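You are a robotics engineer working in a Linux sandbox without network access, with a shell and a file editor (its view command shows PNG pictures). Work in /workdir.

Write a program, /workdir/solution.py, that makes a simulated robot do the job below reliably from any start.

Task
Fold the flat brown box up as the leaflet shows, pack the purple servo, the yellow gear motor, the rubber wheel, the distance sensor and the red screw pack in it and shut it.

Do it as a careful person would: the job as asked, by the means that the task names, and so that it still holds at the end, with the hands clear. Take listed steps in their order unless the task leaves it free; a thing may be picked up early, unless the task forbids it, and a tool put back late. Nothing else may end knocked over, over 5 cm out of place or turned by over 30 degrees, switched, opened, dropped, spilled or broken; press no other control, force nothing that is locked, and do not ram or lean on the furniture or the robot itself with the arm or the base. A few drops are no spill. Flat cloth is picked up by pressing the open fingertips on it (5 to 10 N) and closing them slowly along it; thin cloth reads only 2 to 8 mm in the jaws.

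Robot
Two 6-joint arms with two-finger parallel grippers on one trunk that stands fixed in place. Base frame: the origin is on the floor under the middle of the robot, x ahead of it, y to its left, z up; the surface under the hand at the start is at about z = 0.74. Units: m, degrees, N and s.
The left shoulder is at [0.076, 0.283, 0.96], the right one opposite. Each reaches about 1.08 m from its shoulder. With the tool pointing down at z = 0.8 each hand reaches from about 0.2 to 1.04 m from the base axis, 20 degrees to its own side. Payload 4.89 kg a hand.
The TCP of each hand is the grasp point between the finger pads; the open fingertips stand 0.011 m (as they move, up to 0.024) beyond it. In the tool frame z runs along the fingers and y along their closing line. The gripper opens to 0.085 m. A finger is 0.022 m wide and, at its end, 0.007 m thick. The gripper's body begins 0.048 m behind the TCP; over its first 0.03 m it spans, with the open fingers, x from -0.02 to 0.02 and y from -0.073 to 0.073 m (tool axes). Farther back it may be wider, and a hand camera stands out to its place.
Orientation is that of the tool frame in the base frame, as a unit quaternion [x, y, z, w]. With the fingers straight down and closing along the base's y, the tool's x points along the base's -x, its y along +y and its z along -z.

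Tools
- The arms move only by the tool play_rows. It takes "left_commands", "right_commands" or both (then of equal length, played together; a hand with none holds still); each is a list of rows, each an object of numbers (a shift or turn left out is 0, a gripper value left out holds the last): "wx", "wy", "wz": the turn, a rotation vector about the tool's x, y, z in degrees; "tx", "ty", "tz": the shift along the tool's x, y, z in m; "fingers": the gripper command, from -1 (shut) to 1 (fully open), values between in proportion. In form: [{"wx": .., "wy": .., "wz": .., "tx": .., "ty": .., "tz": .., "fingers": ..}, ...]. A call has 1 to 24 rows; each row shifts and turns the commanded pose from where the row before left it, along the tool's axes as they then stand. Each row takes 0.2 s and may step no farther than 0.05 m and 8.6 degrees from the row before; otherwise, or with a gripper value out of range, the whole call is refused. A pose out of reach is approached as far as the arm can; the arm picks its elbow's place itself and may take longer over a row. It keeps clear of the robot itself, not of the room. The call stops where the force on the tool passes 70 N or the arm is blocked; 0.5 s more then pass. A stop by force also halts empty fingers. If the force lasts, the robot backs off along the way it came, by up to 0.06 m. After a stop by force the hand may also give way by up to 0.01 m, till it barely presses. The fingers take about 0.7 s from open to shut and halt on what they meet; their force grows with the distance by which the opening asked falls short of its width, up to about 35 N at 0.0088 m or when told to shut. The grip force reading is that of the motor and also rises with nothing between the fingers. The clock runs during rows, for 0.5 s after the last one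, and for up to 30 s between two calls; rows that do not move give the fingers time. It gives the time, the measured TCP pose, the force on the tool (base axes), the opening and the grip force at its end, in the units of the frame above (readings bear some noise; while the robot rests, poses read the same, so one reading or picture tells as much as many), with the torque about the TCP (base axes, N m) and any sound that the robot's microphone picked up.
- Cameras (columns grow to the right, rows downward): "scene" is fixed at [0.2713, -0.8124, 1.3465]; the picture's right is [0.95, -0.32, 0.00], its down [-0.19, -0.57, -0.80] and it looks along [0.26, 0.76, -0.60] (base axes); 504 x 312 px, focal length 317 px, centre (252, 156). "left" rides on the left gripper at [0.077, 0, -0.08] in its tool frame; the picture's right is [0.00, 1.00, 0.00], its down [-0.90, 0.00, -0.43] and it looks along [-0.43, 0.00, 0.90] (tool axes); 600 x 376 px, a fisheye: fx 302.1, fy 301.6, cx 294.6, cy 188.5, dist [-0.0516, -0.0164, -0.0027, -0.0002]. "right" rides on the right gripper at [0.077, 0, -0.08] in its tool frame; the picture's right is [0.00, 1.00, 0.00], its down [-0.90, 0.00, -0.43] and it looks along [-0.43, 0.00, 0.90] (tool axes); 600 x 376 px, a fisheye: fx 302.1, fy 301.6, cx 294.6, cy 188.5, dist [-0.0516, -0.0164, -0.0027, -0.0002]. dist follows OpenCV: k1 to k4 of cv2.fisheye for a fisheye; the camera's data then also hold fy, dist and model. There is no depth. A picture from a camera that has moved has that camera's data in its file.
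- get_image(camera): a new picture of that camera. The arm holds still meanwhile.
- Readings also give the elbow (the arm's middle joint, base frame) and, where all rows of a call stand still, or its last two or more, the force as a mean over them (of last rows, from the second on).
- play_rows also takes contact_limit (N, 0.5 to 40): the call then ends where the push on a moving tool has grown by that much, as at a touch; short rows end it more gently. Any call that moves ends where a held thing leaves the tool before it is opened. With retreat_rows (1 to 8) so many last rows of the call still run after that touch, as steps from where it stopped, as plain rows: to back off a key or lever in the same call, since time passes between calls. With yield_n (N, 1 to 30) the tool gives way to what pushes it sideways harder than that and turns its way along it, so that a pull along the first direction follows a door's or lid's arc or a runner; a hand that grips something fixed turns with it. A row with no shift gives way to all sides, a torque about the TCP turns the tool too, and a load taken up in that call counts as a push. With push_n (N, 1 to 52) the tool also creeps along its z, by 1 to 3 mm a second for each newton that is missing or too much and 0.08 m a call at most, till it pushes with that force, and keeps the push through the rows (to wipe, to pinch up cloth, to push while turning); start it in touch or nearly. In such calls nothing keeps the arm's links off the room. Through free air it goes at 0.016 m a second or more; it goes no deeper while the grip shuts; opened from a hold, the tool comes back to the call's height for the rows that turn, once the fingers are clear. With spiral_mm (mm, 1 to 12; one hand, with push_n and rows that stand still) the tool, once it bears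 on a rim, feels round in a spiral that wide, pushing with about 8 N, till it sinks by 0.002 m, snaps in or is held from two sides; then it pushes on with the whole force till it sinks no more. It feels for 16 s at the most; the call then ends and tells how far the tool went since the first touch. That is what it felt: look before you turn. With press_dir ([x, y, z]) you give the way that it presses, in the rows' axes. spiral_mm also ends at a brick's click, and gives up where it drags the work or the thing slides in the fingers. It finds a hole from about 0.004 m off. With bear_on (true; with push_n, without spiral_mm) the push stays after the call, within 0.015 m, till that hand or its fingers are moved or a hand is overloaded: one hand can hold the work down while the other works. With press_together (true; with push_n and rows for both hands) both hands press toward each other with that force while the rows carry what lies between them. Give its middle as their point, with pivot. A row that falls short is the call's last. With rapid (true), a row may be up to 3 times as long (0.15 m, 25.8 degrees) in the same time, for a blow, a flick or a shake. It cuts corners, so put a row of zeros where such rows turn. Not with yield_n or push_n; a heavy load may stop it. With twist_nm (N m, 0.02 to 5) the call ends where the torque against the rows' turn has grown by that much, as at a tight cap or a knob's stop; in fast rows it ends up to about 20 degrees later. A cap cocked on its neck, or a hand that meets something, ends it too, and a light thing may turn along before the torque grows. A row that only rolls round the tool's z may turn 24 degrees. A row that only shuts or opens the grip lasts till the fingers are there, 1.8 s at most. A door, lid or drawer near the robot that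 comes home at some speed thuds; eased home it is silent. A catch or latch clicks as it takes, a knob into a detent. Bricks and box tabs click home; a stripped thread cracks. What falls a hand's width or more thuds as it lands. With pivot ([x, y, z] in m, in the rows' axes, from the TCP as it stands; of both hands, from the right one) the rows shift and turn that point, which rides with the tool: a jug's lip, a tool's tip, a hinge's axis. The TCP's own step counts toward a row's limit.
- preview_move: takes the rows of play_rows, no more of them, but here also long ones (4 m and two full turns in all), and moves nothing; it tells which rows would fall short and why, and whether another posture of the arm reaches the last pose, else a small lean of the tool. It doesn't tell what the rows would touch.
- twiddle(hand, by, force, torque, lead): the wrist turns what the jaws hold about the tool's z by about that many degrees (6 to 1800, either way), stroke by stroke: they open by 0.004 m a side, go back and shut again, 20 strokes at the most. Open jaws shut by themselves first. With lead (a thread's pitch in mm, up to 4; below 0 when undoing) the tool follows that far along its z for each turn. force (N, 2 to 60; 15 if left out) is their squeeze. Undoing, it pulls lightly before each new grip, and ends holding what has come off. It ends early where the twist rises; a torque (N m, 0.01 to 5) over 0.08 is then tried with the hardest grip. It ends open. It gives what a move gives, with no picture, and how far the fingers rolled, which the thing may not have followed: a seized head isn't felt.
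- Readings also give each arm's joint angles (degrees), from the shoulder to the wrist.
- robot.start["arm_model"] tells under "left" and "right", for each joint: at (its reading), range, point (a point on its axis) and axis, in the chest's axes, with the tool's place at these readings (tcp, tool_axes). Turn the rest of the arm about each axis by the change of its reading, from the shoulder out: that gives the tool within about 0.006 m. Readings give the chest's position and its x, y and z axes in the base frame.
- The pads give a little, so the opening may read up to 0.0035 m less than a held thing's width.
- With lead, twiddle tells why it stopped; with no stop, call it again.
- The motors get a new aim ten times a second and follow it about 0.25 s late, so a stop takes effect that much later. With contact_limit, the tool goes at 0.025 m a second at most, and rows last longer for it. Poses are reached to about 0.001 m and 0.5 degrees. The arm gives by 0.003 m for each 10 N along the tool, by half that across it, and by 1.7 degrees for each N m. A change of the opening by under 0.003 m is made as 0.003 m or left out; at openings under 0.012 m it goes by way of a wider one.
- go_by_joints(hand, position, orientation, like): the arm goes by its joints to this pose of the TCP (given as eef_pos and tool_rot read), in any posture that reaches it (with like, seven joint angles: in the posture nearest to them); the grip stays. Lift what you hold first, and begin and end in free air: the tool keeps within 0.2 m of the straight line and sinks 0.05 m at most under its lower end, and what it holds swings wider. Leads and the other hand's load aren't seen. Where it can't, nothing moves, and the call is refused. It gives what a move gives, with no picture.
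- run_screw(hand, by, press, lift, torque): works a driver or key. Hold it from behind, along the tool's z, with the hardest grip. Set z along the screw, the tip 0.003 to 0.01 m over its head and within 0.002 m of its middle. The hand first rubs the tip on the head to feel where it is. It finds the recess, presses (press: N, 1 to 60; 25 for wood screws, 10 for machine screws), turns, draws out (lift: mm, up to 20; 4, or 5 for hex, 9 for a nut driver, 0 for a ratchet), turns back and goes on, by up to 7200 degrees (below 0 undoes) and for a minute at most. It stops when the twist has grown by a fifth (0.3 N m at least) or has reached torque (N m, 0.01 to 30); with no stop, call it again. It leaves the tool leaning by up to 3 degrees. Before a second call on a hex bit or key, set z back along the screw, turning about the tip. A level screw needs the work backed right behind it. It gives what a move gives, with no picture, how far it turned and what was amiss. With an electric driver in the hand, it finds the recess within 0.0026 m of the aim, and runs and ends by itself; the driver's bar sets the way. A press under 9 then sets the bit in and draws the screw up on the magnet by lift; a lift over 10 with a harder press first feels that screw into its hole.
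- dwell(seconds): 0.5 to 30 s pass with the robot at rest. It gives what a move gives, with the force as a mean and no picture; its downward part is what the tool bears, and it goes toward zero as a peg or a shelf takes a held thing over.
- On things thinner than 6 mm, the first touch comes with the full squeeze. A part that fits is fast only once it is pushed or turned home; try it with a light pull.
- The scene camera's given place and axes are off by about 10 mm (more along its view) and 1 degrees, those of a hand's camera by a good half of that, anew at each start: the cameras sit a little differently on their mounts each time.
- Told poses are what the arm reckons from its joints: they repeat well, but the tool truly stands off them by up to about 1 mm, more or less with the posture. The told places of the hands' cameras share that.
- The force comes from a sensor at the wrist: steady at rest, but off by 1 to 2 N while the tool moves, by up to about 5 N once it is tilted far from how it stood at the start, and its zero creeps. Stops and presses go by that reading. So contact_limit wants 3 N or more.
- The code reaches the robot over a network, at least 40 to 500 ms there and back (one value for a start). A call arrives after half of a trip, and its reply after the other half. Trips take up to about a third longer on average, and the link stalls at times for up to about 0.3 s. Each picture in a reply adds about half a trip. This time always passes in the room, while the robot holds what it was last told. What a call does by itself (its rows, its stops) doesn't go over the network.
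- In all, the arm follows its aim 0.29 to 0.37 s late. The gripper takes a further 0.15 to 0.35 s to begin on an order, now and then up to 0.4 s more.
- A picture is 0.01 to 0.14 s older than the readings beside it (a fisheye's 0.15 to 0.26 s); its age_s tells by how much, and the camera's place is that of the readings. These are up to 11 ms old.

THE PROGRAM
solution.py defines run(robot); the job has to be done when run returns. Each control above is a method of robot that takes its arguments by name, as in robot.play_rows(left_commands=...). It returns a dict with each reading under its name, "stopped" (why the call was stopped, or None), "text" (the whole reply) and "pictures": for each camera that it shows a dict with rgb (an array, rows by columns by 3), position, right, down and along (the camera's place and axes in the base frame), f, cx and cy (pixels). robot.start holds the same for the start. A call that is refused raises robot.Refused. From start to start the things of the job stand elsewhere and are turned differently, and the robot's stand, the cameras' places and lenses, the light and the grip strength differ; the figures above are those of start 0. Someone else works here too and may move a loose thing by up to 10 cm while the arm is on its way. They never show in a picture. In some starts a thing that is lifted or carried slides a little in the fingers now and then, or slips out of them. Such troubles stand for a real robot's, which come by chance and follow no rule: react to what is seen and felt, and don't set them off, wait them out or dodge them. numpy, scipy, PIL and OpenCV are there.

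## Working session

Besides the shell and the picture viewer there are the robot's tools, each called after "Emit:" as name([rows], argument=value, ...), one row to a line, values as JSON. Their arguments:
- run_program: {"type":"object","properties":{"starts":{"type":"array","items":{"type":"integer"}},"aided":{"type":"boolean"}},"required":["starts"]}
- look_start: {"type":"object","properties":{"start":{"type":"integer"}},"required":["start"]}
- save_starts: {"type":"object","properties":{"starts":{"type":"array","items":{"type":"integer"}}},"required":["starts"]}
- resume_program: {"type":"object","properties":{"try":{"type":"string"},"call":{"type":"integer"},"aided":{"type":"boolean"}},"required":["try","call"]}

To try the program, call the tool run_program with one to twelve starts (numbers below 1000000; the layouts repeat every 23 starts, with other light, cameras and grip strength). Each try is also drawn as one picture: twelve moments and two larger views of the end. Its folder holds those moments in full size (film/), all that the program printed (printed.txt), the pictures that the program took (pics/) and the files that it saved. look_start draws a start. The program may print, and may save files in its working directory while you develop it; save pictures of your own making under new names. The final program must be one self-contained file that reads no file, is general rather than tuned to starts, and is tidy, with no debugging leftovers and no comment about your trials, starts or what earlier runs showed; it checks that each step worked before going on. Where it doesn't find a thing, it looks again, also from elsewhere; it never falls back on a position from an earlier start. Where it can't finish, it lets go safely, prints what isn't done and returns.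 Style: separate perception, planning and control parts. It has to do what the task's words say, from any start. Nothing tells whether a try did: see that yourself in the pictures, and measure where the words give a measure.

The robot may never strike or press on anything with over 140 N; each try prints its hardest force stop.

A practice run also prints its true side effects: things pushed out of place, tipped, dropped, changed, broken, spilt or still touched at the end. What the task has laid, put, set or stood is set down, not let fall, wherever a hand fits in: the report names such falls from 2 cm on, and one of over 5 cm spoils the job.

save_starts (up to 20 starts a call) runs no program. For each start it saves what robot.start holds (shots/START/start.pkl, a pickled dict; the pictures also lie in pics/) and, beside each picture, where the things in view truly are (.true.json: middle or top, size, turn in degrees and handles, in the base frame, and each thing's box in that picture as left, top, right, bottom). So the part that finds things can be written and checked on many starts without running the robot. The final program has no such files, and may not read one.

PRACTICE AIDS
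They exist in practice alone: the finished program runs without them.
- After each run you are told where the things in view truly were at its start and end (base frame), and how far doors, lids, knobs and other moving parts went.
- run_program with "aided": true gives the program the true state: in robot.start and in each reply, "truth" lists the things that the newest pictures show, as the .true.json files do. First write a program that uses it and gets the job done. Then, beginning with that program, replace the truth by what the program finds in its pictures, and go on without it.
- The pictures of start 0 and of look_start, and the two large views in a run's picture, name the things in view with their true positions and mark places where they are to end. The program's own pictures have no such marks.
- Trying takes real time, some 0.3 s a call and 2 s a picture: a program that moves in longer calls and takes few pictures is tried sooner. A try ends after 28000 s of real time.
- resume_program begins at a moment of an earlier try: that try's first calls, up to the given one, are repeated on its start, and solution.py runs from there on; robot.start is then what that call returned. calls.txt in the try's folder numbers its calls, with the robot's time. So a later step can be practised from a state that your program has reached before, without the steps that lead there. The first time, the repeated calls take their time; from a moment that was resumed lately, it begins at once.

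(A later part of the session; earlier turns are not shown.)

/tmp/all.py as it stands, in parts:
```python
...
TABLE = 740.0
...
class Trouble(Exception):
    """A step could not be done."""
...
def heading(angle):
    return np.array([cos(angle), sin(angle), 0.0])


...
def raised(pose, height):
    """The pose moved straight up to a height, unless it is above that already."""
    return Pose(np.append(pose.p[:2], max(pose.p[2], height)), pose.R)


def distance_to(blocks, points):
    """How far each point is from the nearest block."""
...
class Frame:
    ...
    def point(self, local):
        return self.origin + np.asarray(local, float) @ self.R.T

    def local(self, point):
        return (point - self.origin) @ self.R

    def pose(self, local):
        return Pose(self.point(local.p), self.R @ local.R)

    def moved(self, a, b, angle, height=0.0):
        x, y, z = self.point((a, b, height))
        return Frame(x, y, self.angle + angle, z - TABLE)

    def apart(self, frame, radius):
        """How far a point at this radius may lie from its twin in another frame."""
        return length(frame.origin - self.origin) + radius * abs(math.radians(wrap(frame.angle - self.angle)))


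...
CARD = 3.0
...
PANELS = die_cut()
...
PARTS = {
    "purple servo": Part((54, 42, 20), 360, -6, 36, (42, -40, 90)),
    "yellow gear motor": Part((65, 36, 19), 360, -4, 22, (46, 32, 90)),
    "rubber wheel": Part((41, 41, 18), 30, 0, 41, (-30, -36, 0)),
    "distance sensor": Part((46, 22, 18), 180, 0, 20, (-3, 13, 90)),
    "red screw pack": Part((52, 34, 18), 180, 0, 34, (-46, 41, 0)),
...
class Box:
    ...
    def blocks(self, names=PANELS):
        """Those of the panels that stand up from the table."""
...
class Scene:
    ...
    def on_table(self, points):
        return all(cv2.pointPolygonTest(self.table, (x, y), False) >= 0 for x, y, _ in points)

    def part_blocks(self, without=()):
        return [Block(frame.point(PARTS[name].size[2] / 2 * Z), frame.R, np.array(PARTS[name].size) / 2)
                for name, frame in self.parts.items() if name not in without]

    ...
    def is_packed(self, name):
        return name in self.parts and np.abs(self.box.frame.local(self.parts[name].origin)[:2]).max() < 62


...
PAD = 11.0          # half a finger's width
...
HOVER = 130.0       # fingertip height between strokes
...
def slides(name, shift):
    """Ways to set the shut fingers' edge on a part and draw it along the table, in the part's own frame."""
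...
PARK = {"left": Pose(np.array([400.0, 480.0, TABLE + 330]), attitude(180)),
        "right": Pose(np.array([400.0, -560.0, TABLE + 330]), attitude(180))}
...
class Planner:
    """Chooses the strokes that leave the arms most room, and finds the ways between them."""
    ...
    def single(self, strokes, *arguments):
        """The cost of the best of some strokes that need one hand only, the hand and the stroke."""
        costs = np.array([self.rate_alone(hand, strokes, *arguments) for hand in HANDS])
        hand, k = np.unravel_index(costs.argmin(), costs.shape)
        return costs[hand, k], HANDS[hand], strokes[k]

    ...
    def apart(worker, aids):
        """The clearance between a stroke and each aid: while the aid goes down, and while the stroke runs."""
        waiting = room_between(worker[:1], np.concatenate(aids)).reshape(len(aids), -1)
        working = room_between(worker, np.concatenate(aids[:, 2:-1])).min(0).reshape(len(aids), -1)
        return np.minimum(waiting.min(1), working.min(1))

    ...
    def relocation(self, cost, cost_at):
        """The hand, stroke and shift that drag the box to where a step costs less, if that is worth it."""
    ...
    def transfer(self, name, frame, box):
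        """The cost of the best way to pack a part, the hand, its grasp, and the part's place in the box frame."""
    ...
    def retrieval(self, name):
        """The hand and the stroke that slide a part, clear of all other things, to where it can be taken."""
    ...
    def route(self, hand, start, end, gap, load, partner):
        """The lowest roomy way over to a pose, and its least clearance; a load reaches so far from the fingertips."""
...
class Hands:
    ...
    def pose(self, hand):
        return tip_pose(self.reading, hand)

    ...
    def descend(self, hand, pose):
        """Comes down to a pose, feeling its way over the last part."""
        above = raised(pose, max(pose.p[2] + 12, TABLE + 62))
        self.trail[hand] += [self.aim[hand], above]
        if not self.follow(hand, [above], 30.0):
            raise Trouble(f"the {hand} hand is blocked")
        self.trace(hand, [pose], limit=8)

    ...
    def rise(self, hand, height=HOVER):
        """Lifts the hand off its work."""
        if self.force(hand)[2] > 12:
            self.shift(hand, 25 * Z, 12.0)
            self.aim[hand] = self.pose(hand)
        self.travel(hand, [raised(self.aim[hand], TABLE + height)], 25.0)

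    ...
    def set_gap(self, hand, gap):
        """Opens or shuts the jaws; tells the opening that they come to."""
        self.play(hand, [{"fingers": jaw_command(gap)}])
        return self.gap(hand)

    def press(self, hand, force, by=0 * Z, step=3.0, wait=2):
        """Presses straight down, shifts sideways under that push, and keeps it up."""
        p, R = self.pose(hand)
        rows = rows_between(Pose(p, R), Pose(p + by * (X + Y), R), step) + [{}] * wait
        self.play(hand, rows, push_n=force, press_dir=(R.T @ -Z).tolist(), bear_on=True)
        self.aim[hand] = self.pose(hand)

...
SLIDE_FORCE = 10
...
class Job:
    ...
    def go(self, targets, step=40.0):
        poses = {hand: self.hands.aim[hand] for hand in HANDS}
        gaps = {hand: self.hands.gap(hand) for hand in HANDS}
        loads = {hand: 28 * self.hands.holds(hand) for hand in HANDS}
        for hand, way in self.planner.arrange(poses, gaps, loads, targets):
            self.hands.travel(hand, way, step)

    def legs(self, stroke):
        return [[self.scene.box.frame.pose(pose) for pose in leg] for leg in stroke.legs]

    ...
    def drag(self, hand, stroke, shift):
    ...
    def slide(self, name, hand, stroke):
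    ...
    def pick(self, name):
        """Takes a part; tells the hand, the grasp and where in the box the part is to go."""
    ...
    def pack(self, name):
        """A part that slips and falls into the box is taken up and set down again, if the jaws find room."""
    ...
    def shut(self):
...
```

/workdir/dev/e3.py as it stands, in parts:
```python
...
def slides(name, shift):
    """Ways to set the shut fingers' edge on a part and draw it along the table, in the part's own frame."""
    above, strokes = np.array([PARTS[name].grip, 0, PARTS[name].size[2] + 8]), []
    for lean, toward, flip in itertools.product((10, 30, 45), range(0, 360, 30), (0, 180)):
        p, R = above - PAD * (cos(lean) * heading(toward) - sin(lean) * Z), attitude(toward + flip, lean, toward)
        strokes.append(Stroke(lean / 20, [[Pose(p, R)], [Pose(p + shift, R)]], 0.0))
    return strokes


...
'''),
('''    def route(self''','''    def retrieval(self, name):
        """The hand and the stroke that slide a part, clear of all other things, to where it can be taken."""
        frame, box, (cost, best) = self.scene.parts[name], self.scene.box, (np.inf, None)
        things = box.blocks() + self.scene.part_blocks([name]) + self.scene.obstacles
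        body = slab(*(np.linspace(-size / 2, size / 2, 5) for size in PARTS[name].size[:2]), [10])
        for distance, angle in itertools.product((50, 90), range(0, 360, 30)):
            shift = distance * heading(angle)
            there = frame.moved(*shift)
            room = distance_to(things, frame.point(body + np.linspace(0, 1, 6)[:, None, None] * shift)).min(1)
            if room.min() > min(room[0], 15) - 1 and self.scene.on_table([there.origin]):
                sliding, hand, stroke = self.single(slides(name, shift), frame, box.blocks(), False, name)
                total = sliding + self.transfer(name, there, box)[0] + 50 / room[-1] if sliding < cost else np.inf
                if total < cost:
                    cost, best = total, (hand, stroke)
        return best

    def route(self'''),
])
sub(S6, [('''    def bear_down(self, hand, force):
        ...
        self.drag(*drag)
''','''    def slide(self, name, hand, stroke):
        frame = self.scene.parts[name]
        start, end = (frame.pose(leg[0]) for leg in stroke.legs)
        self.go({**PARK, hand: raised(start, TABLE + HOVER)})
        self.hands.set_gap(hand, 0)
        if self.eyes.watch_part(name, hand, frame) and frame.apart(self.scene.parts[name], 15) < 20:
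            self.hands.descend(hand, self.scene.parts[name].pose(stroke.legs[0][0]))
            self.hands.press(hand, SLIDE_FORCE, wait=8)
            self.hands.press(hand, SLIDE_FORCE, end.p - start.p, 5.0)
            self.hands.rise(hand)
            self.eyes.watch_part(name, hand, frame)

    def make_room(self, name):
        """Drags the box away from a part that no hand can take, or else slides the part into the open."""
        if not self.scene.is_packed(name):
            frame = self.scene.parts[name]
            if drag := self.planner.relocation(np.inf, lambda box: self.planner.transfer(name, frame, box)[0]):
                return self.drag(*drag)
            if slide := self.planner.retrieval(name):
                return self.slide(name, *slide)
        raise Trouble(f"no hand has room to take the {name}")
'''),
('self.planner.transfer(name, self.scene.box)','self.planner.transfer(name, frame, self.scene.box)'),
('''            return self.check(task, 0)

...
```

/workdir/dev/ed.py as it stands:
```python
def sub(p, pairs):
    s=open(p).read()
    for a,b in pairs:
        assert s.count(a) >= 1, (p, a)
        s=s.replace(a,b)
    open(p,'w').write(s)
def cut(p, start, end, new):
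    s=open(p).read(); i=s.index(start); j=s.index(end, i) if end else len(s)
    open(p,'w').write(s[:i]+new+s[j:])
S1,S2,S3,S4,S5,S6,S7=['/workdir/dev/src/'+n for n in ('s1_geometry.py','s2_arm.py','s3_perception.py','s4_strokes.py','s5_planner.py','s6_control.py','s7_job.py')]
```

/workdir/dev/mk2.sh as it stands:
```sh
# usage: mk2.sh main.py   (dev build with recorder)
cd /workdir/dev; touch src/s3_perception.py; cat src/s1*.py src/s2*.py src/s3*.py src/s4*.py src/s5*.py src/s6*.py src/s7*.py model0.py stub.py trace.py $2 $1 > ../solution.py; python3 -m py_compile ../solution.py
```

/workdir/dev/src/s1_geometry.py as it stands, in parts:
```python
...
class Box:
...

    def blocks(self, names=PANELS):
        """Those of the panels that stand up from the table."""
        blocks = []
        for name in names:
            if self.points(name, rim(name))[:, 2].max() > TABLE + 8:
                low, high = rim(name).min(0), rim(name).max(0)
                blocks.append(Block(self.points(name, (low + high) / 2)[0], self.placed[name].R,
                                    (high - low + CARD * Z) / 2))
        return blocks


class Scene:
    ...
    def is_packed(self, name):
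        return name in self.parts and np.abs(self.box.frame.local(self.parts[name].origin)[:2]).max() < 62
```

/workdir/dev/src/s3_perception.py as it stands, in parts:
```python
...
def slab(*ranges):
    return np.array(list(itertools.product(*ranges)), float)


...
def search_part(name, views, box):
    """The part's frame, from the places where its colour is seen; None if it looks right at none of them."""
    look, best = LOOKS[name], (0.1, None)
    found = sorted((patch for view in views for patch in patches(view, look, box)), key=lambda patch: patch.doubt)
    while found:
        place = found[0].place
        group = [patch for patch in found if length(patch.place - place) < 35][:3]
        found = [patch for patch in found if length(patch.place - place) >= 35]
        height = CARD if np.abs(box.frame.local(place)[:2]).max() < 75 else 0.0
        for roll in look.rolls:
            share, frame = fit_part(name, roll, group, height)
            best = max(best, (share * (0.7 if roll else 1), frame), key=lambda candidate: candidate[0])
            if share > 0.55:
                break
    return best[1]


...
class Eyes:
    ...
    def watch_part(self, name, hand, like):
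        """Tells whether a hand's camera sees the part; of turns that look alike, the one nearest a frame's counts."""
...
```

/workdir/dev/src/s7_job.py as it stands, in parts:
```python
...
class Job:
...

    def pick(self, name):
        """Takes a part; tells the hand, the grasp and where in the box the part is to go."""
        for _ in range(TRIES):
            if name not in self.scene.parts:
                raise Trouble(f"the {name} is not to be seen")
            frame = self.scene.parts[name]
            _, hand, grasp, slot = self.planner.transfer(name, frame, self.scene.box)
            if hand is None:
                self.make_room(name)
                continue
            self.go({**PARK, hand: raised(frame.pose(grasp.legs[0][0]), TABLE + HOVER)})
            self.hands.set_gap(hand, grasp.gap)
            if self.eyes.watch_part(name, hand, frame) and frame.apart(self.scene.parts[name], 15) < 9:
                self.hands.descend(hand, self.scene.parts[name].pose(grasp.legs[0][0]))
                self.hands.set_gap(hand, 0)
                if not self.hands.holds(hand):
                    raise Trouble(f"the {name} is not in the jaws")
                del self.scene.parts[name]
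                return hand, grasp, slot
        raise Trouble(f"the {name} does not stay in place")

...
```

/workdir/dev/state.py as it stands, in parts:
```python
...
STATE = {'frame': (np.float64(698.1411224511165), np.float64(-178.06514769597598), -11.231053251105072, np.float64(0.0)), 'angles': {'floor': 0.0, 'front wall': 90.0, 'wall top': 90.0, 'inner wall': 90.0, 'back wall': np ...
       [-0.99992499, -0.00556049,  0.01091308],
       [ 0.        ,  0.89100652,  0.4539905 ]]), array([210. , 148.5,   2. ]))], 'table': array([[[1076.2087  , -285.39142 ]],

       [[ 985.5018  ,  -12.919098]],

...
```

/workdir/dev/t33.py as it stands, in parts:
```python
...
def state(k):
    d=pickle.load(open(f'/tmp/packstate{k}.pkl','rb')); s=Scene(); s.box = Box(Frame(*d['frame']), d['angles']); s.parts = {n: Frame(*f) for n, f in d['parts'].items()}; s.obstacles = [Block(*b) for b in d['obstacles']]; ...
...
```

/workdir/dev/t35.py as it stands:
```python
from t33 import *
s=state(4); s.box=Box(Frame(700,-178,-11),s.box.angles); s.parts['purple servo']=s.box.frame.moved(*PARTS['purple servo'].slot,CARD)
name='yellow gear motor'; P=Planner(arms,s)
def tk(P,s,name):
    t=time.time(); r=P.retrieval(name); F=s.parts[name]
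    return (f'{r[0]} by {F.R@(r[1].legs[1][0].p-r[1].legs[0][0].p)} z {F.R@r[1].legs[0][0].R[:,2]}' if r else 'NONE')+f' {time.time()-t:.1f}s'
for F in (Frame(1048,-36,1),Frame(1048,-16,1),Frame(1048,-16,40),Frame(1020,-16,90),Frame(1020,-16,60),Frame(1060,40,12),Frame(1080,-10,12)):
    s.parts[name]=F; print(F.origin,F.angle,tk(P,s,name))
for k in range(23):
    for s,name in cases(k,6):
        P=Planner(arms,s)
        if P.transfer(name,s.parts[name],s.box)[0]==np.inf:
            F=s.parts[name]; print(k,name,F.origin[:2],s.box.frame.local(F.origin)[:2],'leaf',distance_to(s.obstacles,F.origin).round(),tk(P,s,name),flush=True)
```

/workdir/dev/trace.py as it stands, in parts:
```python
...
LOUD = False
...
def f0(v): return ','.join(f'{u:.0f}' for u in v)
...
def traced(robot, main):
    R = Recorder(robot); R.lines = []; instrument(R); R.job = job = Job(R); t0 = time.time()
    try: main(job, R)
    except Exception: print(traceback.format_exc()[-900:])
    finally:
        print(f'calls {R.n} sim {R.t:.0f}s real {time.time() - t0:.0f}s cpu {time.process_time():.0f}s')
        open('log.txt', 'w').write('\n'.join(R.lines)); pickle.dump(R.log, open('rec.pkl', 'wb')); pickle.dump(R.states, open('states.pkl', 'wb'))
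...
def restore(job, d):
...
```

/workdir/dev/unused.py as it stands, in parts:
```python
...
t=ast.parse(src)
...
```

Emit:
resume_program(try="074_start303", call=399, aided=true)

```text
start 303: the program ran to its end; ended at 1400 s after 217 calls; force stops 0; side effects: none; picture: runs/075_start303/film.png
truly, at the start (base frame, m): flat brown box middle [0.739, -0.155, 0.741], turned 168.0 degrees; purple servo middle [0.604, 0.093, 0.75], turned -44.0 degrees; flat brown box inside top [0.738, -0.157, 0.743], turned 168.0 degrees; yellow gear motor middle [0.983, -0.015, 0.749], turned 12.0 degrees; rubber wheel middle [0.709, 0.099, 0.749], turned -69.0 degrees; distance sensor middle [0.938, -0.117, 0.749], turned -22.0 degrees; red screw pack middle [0.782, 0.116, 0.749], turned -60.0 degrees; flat brown box right back ear middle [0.604, -0.241, 0.741], turned to 0.0 degrees (shut 90.0, open 0.0); flat brown box back wall middle [0.714, -0.266, 0.741], turned to -0.0 degrees (shut 90.0, open 0.0); flat brown box right side middle [0.628, -0.131, 0.741], turned to -0.0 degrees (shut 90.0, open 0.0); flat brown box right lid wing middle [0.59, -0.353, 0.741], turned to 0.0 degrees (shut 90.0, open 0.0); flat brown box lid middle [0.691, -0.371, 0.741], turned to 0.0 degrees (shut 90.0, open 0.0); flat brown box left back ear middle [0.825, -0.29, 0.741], turned to 0.0 degrees (shut 90.0, open 0.0); flat brown box left lid wing middle [0.79, -0.397, 0.741], turned to 0.0 degrees (shut 90.0, open 0.0); flat brown box left side middle [0.849, -0.18, 0.741], turned to -0.0 degrees (shut 90.0, open 0.0); flat brown box right front ear middle [0.652, -0.021, 0.741], turned to -0.0 degrees (shut 90.0, open 0.0)
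truly, at the end (base frame, m): 
truly, parts that move: flat brown box right back ear turns from 90 (shut) to 0 (open) degrees: 0 at the start, -73.5 to 168 on the way, 90 at the end; flat brown box back wall turns from 90 (shut) to 0 (open) degrees: -0 at the start, -0.2 to 90.5 on the way, 90.3 at the end; flat brown box right side turns from 90 (shut) to 0 (open) degrees: -0 at the start, -0 to 160.5 on the way, 89.3 at the end; flat brown box right lid wing turns from 90 (shut) to 0 (open) degrees: 0 at the start, 0 to 169.5 on the way, 89.3 at the end; flat brown box lid turns from 90 (shut) to 0 (open) degrees: 0 at the start, -0.3 to 90.6 on the way, 90.6 at the end; flat brown box left back ear turns from 90 (shut) to 0 (open) degrees: 0 at the start, -34.3 to 169.2 on the way, 89.8 at the end; flat brown box left lid wing turns from 90 (shut) to 0 (open) degrees: 0 at the start, 0 to 172 on the way, 90.9 at the end; flat brown box left side turns from 90 (shut) to 0 (open) degrees: -0 at the start, -0 to 149.6 on the way, 89.3 at the end
yellow gear motor 986,-13 15 want (40, 25) cost 2.3
#10 slide yellow gear motor left z0.6,-0.4,-0.7 by 47 now 1023,9,749 yaw 12.0 tilt 0
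inf
purple servo 603,94 -44 want (-20, 70) cost 0.5
#20 slide purple servo left z-0.2,0.0,-1.0 by 73 now 584,162,750 yaw -44.0 tilt 0
rubber wheel 709,101 114 want (0, 70) cost 1.5
#31 slide rubber wheel left z-0.5,0.0,-0.9 by 70 now 710,161,749 yaw -69.0 tilt 0
red screw pack 782,119 122 want (60, 30) cost 2.2
#40 slide red screw pack left z-0.7,0.0,-0.7 by 67 now 841,146,749 yaw -60.0 tilt 0
distance sensor 941,-115 -22 want (-30, 60) cost 1.5
#50 slide distance sensor right z0.5,-0.0,-0.9 by 67 now 910,-61,749 yaw -22.0 tilt 0
#69 1040s servo r off -2,3 z3 yaw 0 tilt 0
#79 slide yellow gear motor left z0.6,-0.4,-0.7 by 90 now 936,-4,749 yaw 12.0 tilt 0
#86 TROUBLE the yellow gear motor is not in the jaws
#116 1164s motor l off -3,0 z3 yaw 1 tilt 0
#128 box moved 12 e-0.1,1.2,0.1
#138 1208s wheel l off -1,2 z3 yaw 161 tilt 0
#159 1264s sensor r off 2,1 z3 yaw -1 tilt 0
#176 1304s pack l off -1,-2 z3 yaw -178 tilt 0
#207 box moved 18 e0.5,0.2,0.2
#207 1374s bw=90/90 l=93/91 e0.5,0.2,0.2
calls 217 sim 1400s real 424s cpu 20s
```

```bash
cd /workdir/dev; export OMP_NUM_THREADS=1; cat > e4.py <<'EOF'
from ed import *
sub(S4, [('''    above, strokes = np.array([PARTS[name].grip, 0, PARTS[name].size[2] + 8]), []
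''','''    top, strokes = np.array([PARTS[name].grip, 0, PARTS[name].size[2]]), []
'''),('p, R = above - PAD','p, R = top - PAD')])
cut(S5, '    def retrieval(self', '    def route(self', '''    def retrieval(self, name):
        """The hand and the stroke that slide a part away from all other things, to where it can be taken."""
        frame, box, cost, best = self.scene.parts[name], self.scene.box, np.inf, None
        things = box.blocks() + self.scene.part_blocks([name]) + self.scene.obstacles
        body = slab(*(np.linspace(-size / 2, size / 2, 9) for size in PARTS[name].size[:2]), [10])
        for distance, angle in itertools.product((25, 50, 90), range(0, 360, 30)):
            shift = distance * heading(angle)
            there = frame.moved(*shift)
            room = distance_to(things, frame.point(body + np.linspace(0 * shift, shift, 6)[:, None])).min(1)
            if np.all((np.diff(room) > 0) | (room[1:] > 6)) and self.scene.on_table([there.origin]):
                total, hand, stroke = self.single(slides(name, shift), frame, box.blocks(), False, name)
                if total < cost:
                    total += self.transfer(name, there, box)[0] + 50 / room[-1]
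                if total < cost:
                    cost, best = total, (hand, stroke)
        return best

''')
cut(S7, '    def slide(self', '    def pick(self', '''    def slide(self, name, hand, stroke):
        frame = self.scene.parts[name]
        start, end = (frame.pose(leg[0]) for leg in stroke.legs)
        self.go({**PARK, hand: raised(start, TABLE + HOVER)})
        self.hands.set_gap(hand, 0)
        if self.eyes.watch_part(name, hand, frame) and frame.apart(self.scene.parts[name], 15) < 20:
            self.hands.descend(hand, raised(self.scene.parts[name].pose(stroke.legs[0][0]), TABLE + 55))
            self.hands.press(hand, SLIDE_FORCE, wait=20)
            self.hands.press(hand, SLIDE_FORCE, end.p - start.p, 5.0)
            self.hands.rise(hand)
            self.eyes.watch_part(name, hand, frame)

    def make_room(self, name):
        """Slides a part that no hand can take into the open, or else drags the box away from it."""
        frame = self.scene.parts[name]
        if slide := self.planner.retrieval(name):
            self.slide(name, *slide)
        elif not self.scene.is_packed(name) and (
                drag := self.planner.relocation(np.inf, lambda box: self.planner.transfer(name, frame, box)[0])):
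            self.drag(*drag)
        else:
            raise Trouble(f"no hand has room to take the {name}")

''')
EOF
python3 e4.py; python3 t35.py | awk '{print $NF=="" ? $0 : $0}' | cut -c1-130; cat > t37.py <<'EOF'
# parts fallen into the box at random
from t33 import *
rng=np.random.default_rng(1); import collections; C=collections.Counter()
for k in (0,4,10,18):
  for i,name in enumerate(PARTS):
    for _ in range(8):
        s=state(k)
        for n in list(PARTS)[:i]: s.parts[n]=s.box.frame.moved(*PARTS[n].slot,CARD)
        for _ in range(300):
            F=s.box.frame.moved(*rng.uniform(-75,75,2),rng.uniform(0,360),CARD)
            pts=F.point(slab(*[np.linspace(-v/2,v/2,9) for v in PARTS[name].size[:2]],(10,)))
            if distance_to(s.part_blocks([name]),pts).min()>0.5 and np.abs(s.box.frame.local(pts)[:,:2]).max()<81: break
        s.parts[name]=F; P=Planner(arms,s); c=P.transfer(name,F,s.box)[0]
        C[name, 'direct' if c<8 else 'crowded' if c<np.inf else 'slide' if P.retrieval(name) else 'none']+=1
for k,v in sorted(C.items()): print(k,v)
EOF
python3 t37.py
```

```text
[1048.  -36.  740.] 1.0 right by [-90.   -1.6   0. ] z [ 0.7  0.  -0.7] 0.1s
[1048.  -16.  740.] 1.0 right by [-90.   -1.6   0. ] z [ 0.6  0.4 -0.7] 0.1s
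[1048.  -16.  740.] 40.0 right by [-88.6 -15.6   0. ] z [ 0.7  0.1 -0.7] 0.1s
[1020.  -16.  740.] 90.0 right by [-90.   0.   0.] z [ 0.7 -0.  -0.7] 0.2s
[1020.  -16.  740.] 60.0 right by [-90.   0.   0.] z [ 0.7 -0.  -0.7] 0.3s
[1060.   40.  740.] 12.0 NONE 0.0s
[1080.  -10.  740.] 12.0 NONE 0.0s
0 distance sensor [683.6 -38.2] [223.   64.7] leaf 31.0 left by [-66.  -61.1   0. ] z [-0.1  0.1 -1. ] 0.9s
0 red screw pack [583.1 -81.4] [129.5   8. ] leaf 132.0 left by [ 34.6 -83.1   0. ] z [-0.1 -0.1 -1. ] 1.2s
0 red screw pack [575.1 -59.1] [118.5  29. ] leaf 140.0 left by [ 41.6 -79.8   0. ] z [-0.  -0.2 -1. ] 1.2s
1 red screw pack [ 606.2 -248.3] [ 123.3 -112. ] leaf 66.0 left by [49.  75.5  0. ] z [-0.3 -0.4 -0.9] 1.0s
1 red screw pack [ 598.  -276.5] [ 113.2 -139.7] leaf 73.0 left by [45.6 77.6  0. ] z [-0.4 -0.6 -0.7] 1.2s
1 red screw pack [ 584.2 -274.5] [  99.6 -136.8] leaf 87.0 left by [59.6 67.4  0. ] z [-0.5 -0.5 -0.7] 1.1s
6 distance sensor [466.3 116. ] [ 88.4 116.8] leaf 264.0 left by [-15.4  88.7   0. ] z [-0.1 -0.1 -1. ] 1.2s
6 red screw pack [685.1 -40.4] [320.4 -19.2] leaf 27.0 left by [-89.9  -4.5   0. ] z [-0.2  0.1 -1. ] 1.0s
9 red screw pack [708.7 -88.2] [261.9 -26.6] leaf 88.0 left by [-69.5  57.2   0. ] z [-0.3 -0.4 -0.9] 0.2s
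9 red screw pack [669. -78.] [223.4 -12.6] leaf 71.0 left by [-25.6  42.9   0. ] z [ 0.  -0.2 -1. ] 0.9s
10 purple servo [175.9 174.5] [-224.   210.9] leaf 427.0 left by [ 83.1 -34.6   0. ] z [-0.7 -0.1 -0.7] 0.1s
10 purple servo [180.5 212.4] [-219.8  248.9] leaf 443.0 NONE 0.0s
10 yellow gear motor [416.3  92.6] [ 17.4 131.8] leaf 184.0 left by [-49.7  75.1   0. ] z [ 0.2  0.  -1. ] 1.2s
10 yellow gear motor [416.2  93.5] [ 17.3 132.7] leaf 184.0 left by [-56.8  69.8   0. ] z [ 0.2 -0.1 -1. ] 1.1s
14 distance sensor [ 802.  -135.9] [309.3 -83.9] leaf 93.0 left by [-85.9  26.8   0. ] z [-0.2 -0.7 -0.7] 0.1s
14 distance sensor [ 764.2 -172.5] [ 266.  -113.8] leaf 58.0 NONE 0.1s
14 distance sensor [ 767.9 -180.5] [ 268.4 -122.4] leaf 61.0 NONE 0.1s
14 distance sensor [ 781.2 -162.5] [ 284.4 -106.7] leaf 74.0 NONE 0.1s
15 purple servo [192.6  56.5] [-253.8  143.8] leaf 451.0 left by [88.1 18.3  0. ] z [ 0.2  0.  -1. ] 0.1s
15 purple servo [214.9 155.6] [-229.9  242.5] leaf 491.0 left by [ 79.3 -42.5   0. ] z [-0.2  0.1 -1. ] 0.1s
15 purple servo [170.4  64.8] [-275.8  152.4] leaf 475.0 NONE 0.1s
15 red screw pack [ 651.4 -126.1] [202.1 -46.2] leaf 68.0 left by [ 8.6 89.6  0. ] z [ 0.3 -0.6 -0.7] 1.2s
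16 yellow gear motor [734.4 -21.1] [278.4  87.7] leaf 27.0 left by [-89.4 -10.3   0. ] z [-0.2 -0.  -1. ] 1.1s
17 distance sensor [ 612.2 -131.1] [179.5 -34.1] leaf 68.0 left by [57.  69.7  0. ] z [ 0.3 -0.7 -0.7] 1.6s
17 distance sensor [ 614.3 -163.5] [189.1 -65.2] leaf 60.0 NONE 1.0s
17 distance sensor [ 623.7 -158.7] [197.1 -58.3] leaf 69.0 NONE 0.9s
18 distance sensor [711.9 141.2] [270.5  36.8] leaf 56.0 left by [-70.4 -56.1   0. ] z [ 0.5  0.1 -0.9] 0.8s
21 purple servo [435.7   6.1] [-20.1 132.6] leaf 286.0 left by [-23.3  44.3   0. ] z [ 0.2 -0.  -1. ] 1.0s
21 purple servo [416.4   3.3] [-39.6 132.1] leaf 304.0 left by [ 4.6 49.8  0. ] z [ 0.2  0.1 -1. ] 0.7s
21 yellow gear motor [585.  -38.5] [122.7  70.2] leaf 130.0 left by [53.1 72.7  0. ] z [-0.1  0.2 -1. ] 1.1s
('distance sensor', 'crowded') 13
('distance sensor', 'direct') 7
('distance sensor', 'slide') 12
('purple servo', 'crowded') 3
('purple servo', 'direct') 22
('purple servo', 'slide') 7
('red screw pack', 'crowded') 4
('red screw pack', 'none') 27
('red screw pack', 'slide') 1
('rubber wheel', 'crowded') 1
('rubber wheel', 'direct') 31
('yellow gear motor', 'crowded') 7
('yellow gear motor', 'direct') 15
('yellow gear motor', 'none') 1
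('yellow gear motor', 'slide') 9
```

```bash
cd /workdir/dev; export OMP_NUM_THREADS=1; cat > e5.py <<'EOF'
from ed import *
sub(S1, [('''    def blocks(self, names=PANELS):''','''    def contains(self, point):
        return np.abs(self.frame.local(point)[:2]).max() < 75

    def blocks(self, names=PANELS):'''),
('np.abs(self.box.frame.local(self.parts[name].origin)[:2]).max() < 62','self.box.contains(self.parts[name].origin)')])
sub(S3, [('height = CARD if np.abs(box.frame.local(place)[:2]).max() < 75 else 0.0','height = CARD if box.contains(place) else 0.0')])
EOF
python3 e5.py; cat > m_x.py <<'EOF'
def main(job, R):
    global LOUD; LOUD = True
    restore(job, STATE)
    def force(name, to):
        F = job.scene.parts[name]; shift = job.scene.box.frame.point([*to, 0]) - F.origin; shift[2] = 0
        c, hand, stroke = job.planner.single(slides(name, F.R.T @ shift), F, job.scene.box.blocks(), False, name)
        print(name, f0(job.scene.box.frame.local(F.origin)), round(F.angle), 'want', to, 'cost', round(float(c), 1))
        if c < np.inf: job.slide(name, hand, stroke)
        F = job.scene.parts[name]; print(' now', f0(job.scene.box.frame.local(F.origin)), job.planner.transfer(name, F, job.scene.box)[0])
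    def twice(name, *tos):
        for to in tos: force(name, to)
    job.pack('purple servo'); force('purple servo', (10, -60)); job.pack('purple servo')
    job.pack('yellow gear motor'); job.pack('rubber wheel')
    twice('distance sensor', (150, 40), (112, 20)); job.pack('distance sensor')
    force('distance sensor', (-62, 35)); job.pack('distance sensor')
    twice('red screw pack', (0, 200), (0, 122)); job.pack('red screw pack')
    job.shut(); job.go(PARK)
def run(robot): traced(robot, main)
EOF
sh mk2.sh m_x.py state.py
```

```text
(no output)
```

Emit:
resume_program(try="074_start303", call=399, aided=true)

```text
start 303: the program ran to its end; ended at 1387 s after 223 calls; force stops 0; side effects: none; picture: runs/076_start303/film.png
truly, at the start (base frame, m): flat brown box middle [0.739, -0.155, 0.741], turned 168.0 degrees; purple servo middle [0.604, 0.093, 0.75], turned -44.0 degrees; flat brown box inside top [0.738, -0.157, 0.743], turned 168.0 degrees; yellow gear motor middle [0.983, -0.015, 0.749], turned 12.0 degrees; rubber wheel middle [0.709, 0.099, 0.749], turned -69.0 degrees; distance sensor middle [0.938, -0.117, 0.749], turned -22.0 degrees; red screw pack middle [0.782, 0.116, 0.749], turned -60.0 degrees; flat brown box right back ear middle [0.604, -0.241, 0.741], turned to 0.0 degrees (shut 90.0, open 0.0); flat brown box back wall middle [0.714, -0.266, 0.741], turned to -0.0 degrees (shut 90.0, open 0.0); flat brown box right side middle [0.628, -0.131, 0.741], turned to -0.0 degrees (shut 90.0, open 0.0); flat brown box right lid wing middle [0.59, -0.353, 0.741], turned to 0.0 degrees (shut 90.0, open 0.0); flat brown box lid middle [0.691, -0.371, 0.741], turned to 0.0 degrees (shut 90.0, open 0.0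); flat brown box left back ear middle [0.825, -0.29, 0.741], turned to 0.0 degrees (shut 90.0, open 0.0); flat brown box left lid wing middle [0.79, -0.397, 0.741], turned to 0.0 degrees (shut 90.0, open 0.0); flat brown box left side middle [0.849, -0.18, 0.741], turned to -0.0 degrees (shut 90.0, open 0.0); flat brown box right front ear middle [0.652, -0.021, 0.741], turned to -0.0 degrees (shut 90.0, open 0.0)
truly, at the end (base frame, m): 
truly, parts that move: flat brown box right back ear turns from 90 (shut) to 0 (open) degrees: 0 at the start, 0 to 89.9 on the way, 89.9 at the end; flat brown box back wall turns from 90 (shut) to 0 (open) degrees: -0 at the start, -0 to 90.5 on the way, 90.3 at the end; flat brown box right side turns from 90 (shut) to 0 (open) degrees: -0 at the start, -0 to 89.2 on the way, 89.2 at the end; flat brown box right lid wing turns from 90 (shut) to 0 (open) degrees: 0 at the start, 0 to 89.4 on the way, 89.3 at the end; flat brown box lid turns from 90 (shut) to 0 (open) degrees: 0 at the start, 0 to 89.9 on the way, 89.9 at the end; flat brown box left back ear turns from 90 (shut) to 0 (open) degrees: 0 at the start, 0 to 90.1 on the way, 89.8 at the end; flat brown box left lid wing turns from 90 (shut) to 0 (open) degrees: 0 at the start, 0 to 91 on the way, 90.9 at the end; flat brown box left side turns from 90 (shut) to 0 (open) degrees: -0 at the start, -0 to 89.2 on the way, 89.2 at the end
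#20 932s servo r off -3,3 z3 yaw -1 tilt 0
purple servo 41,-39,3 78 want (10, -60) cost 0.5
#29 slide purple servo right z0.2,-0.1,-1.0 by 37 now 698,-237,753 yaw 78.0 tilt 0
 now 11,-57,3 2.3443725966892166
#46 983s servo r off -1,2 z3 yaw -1 tilt 0
#62 1016s motor r off -3,-1 z3 yaw 2 tilt 0
#80 1057s wheel l off 0,-2 z3 yaw -171 tilt 0
distance sensor 212,117,0 -22 want (150, 40) cost 1.5
#90 slide distance sensor right z0.5,-0.0,-0.9 by 99 now 865,-175,749 yaw -23.0 tilt 0
 now 153,42,0 0.48370742171555514
distance sensor 153,42,0 -22 want (112, 20) cost 0.5
#100 slide distance sensor right z0.2,-0.1,-1.0 by 47 now 822,-185,749 yaw -23.0 tilt 0
 now 114,22,0 1.2483568734938233
#119 1152s sensor r off 0,3 z3 yaw -1 tilt 0
distance sensor -3,14,3 76 want (-62, 35) cost 0.5
#129 slide distance sensor left z-0.1,-0.2,-1.0 by 62 now 689,-150,752 yaw 76.0 tilt 0
 now -22,22,3 0.5106008245121114
#146 1213s sensor l off 1,4 z3 yaw 0 tilt 0
red screw pack 5,305,0 122 want (0, 200) cost 0.5
#155 slide red screw pack left z-0.2,0.0,-1.0 by 105 now 755,17,749 yaw -59.0 tilt 0
 now 2,200,0 3.7648345379084867
red screw pack 2,200,0 120 want (0, 122) cost 0.5
#164 slide red screw pack left z-0.2,0.0,-1.0 by 78 now 737,-58,749 yaw -59.0 tilt 0
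 now 1,123,0 7.731673397194044
#182 1290s pack l off 1,-2 z3 yaw 180 tilt 0
#213 box moved 19 e0.7,0.1,0.2
#213 1361s bw=91/90 l=92/90 e0.7,0.1,0.2
calls 223 sim 1387s real 440s cpu 12s
```

```bash
cd /workdir/dev; ls; cat mkf.sh; awk 'length>120{print FILENAME":"FNR}' src/*.py; python3 unused.py; wc -l src/*.py
```

```text
allmock.sh
ang.py
base0.py
base1.py
body0.py
caps0.py
ctl.py
data.py
dbg1.py
e1.py
e10.py
e11.py
e12.py
e13.py
e14.py
e15.py
e16.py
e17.py
e18.py
e19.py
e2.py
e20.py
e21.py
e22.py
e23.py
e3.py
e4.py
e5.py
e6.py
e7.py
e8.py
e9.py
ed.py
exp.py
feas.py
fitc.py
it.py
kin.py
last.sh
lay.py
lg
lid0.py
lifts.py
m_all.py
m_sur.py
m_truth.py
m_x.py
mk.sh
mk2.sh
mkf.sh
mock.py
model0.py
mont.py
off.py
p0_head.py
prior.py
prior_t.py
reh.py
src
src_v10
src_v7
src_v8
src_v9
st.py
state.py
stub.py
t1.py
t10.py
t11.py
t12.py
t13.py
t14.py
t2.py
t20.py
t21.py
t22.py
t23.py
t24.py
t25.py
t26.py
t27.py
t28.py
t29.py
t3.py
t30.py
t31.py
t32.py
t33.py
t34.py
t35.py
t36.py
t37.py
t4.py
t5.py
t6.py
t7.py
t8.py
t9.py
trace.py
unused.py
vis0.py
cd /workdir/dev; cat src/s1*.py src/s2*.py src/s3*.py src/s4*.py src/s5*.py src/s6*.py src/s7*.py > ../solution.py; python3 -m py_compile ../solution.py
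[]
  276 src/s1_geometry.py
  116 src/s2_arm.py
  474 src/s3_perception.py
  231 src/s4_strokes.py
  223 src/s5_planner.py
  162 src/s6_control.py
  372 src/s7_job.py
 1854 total
```

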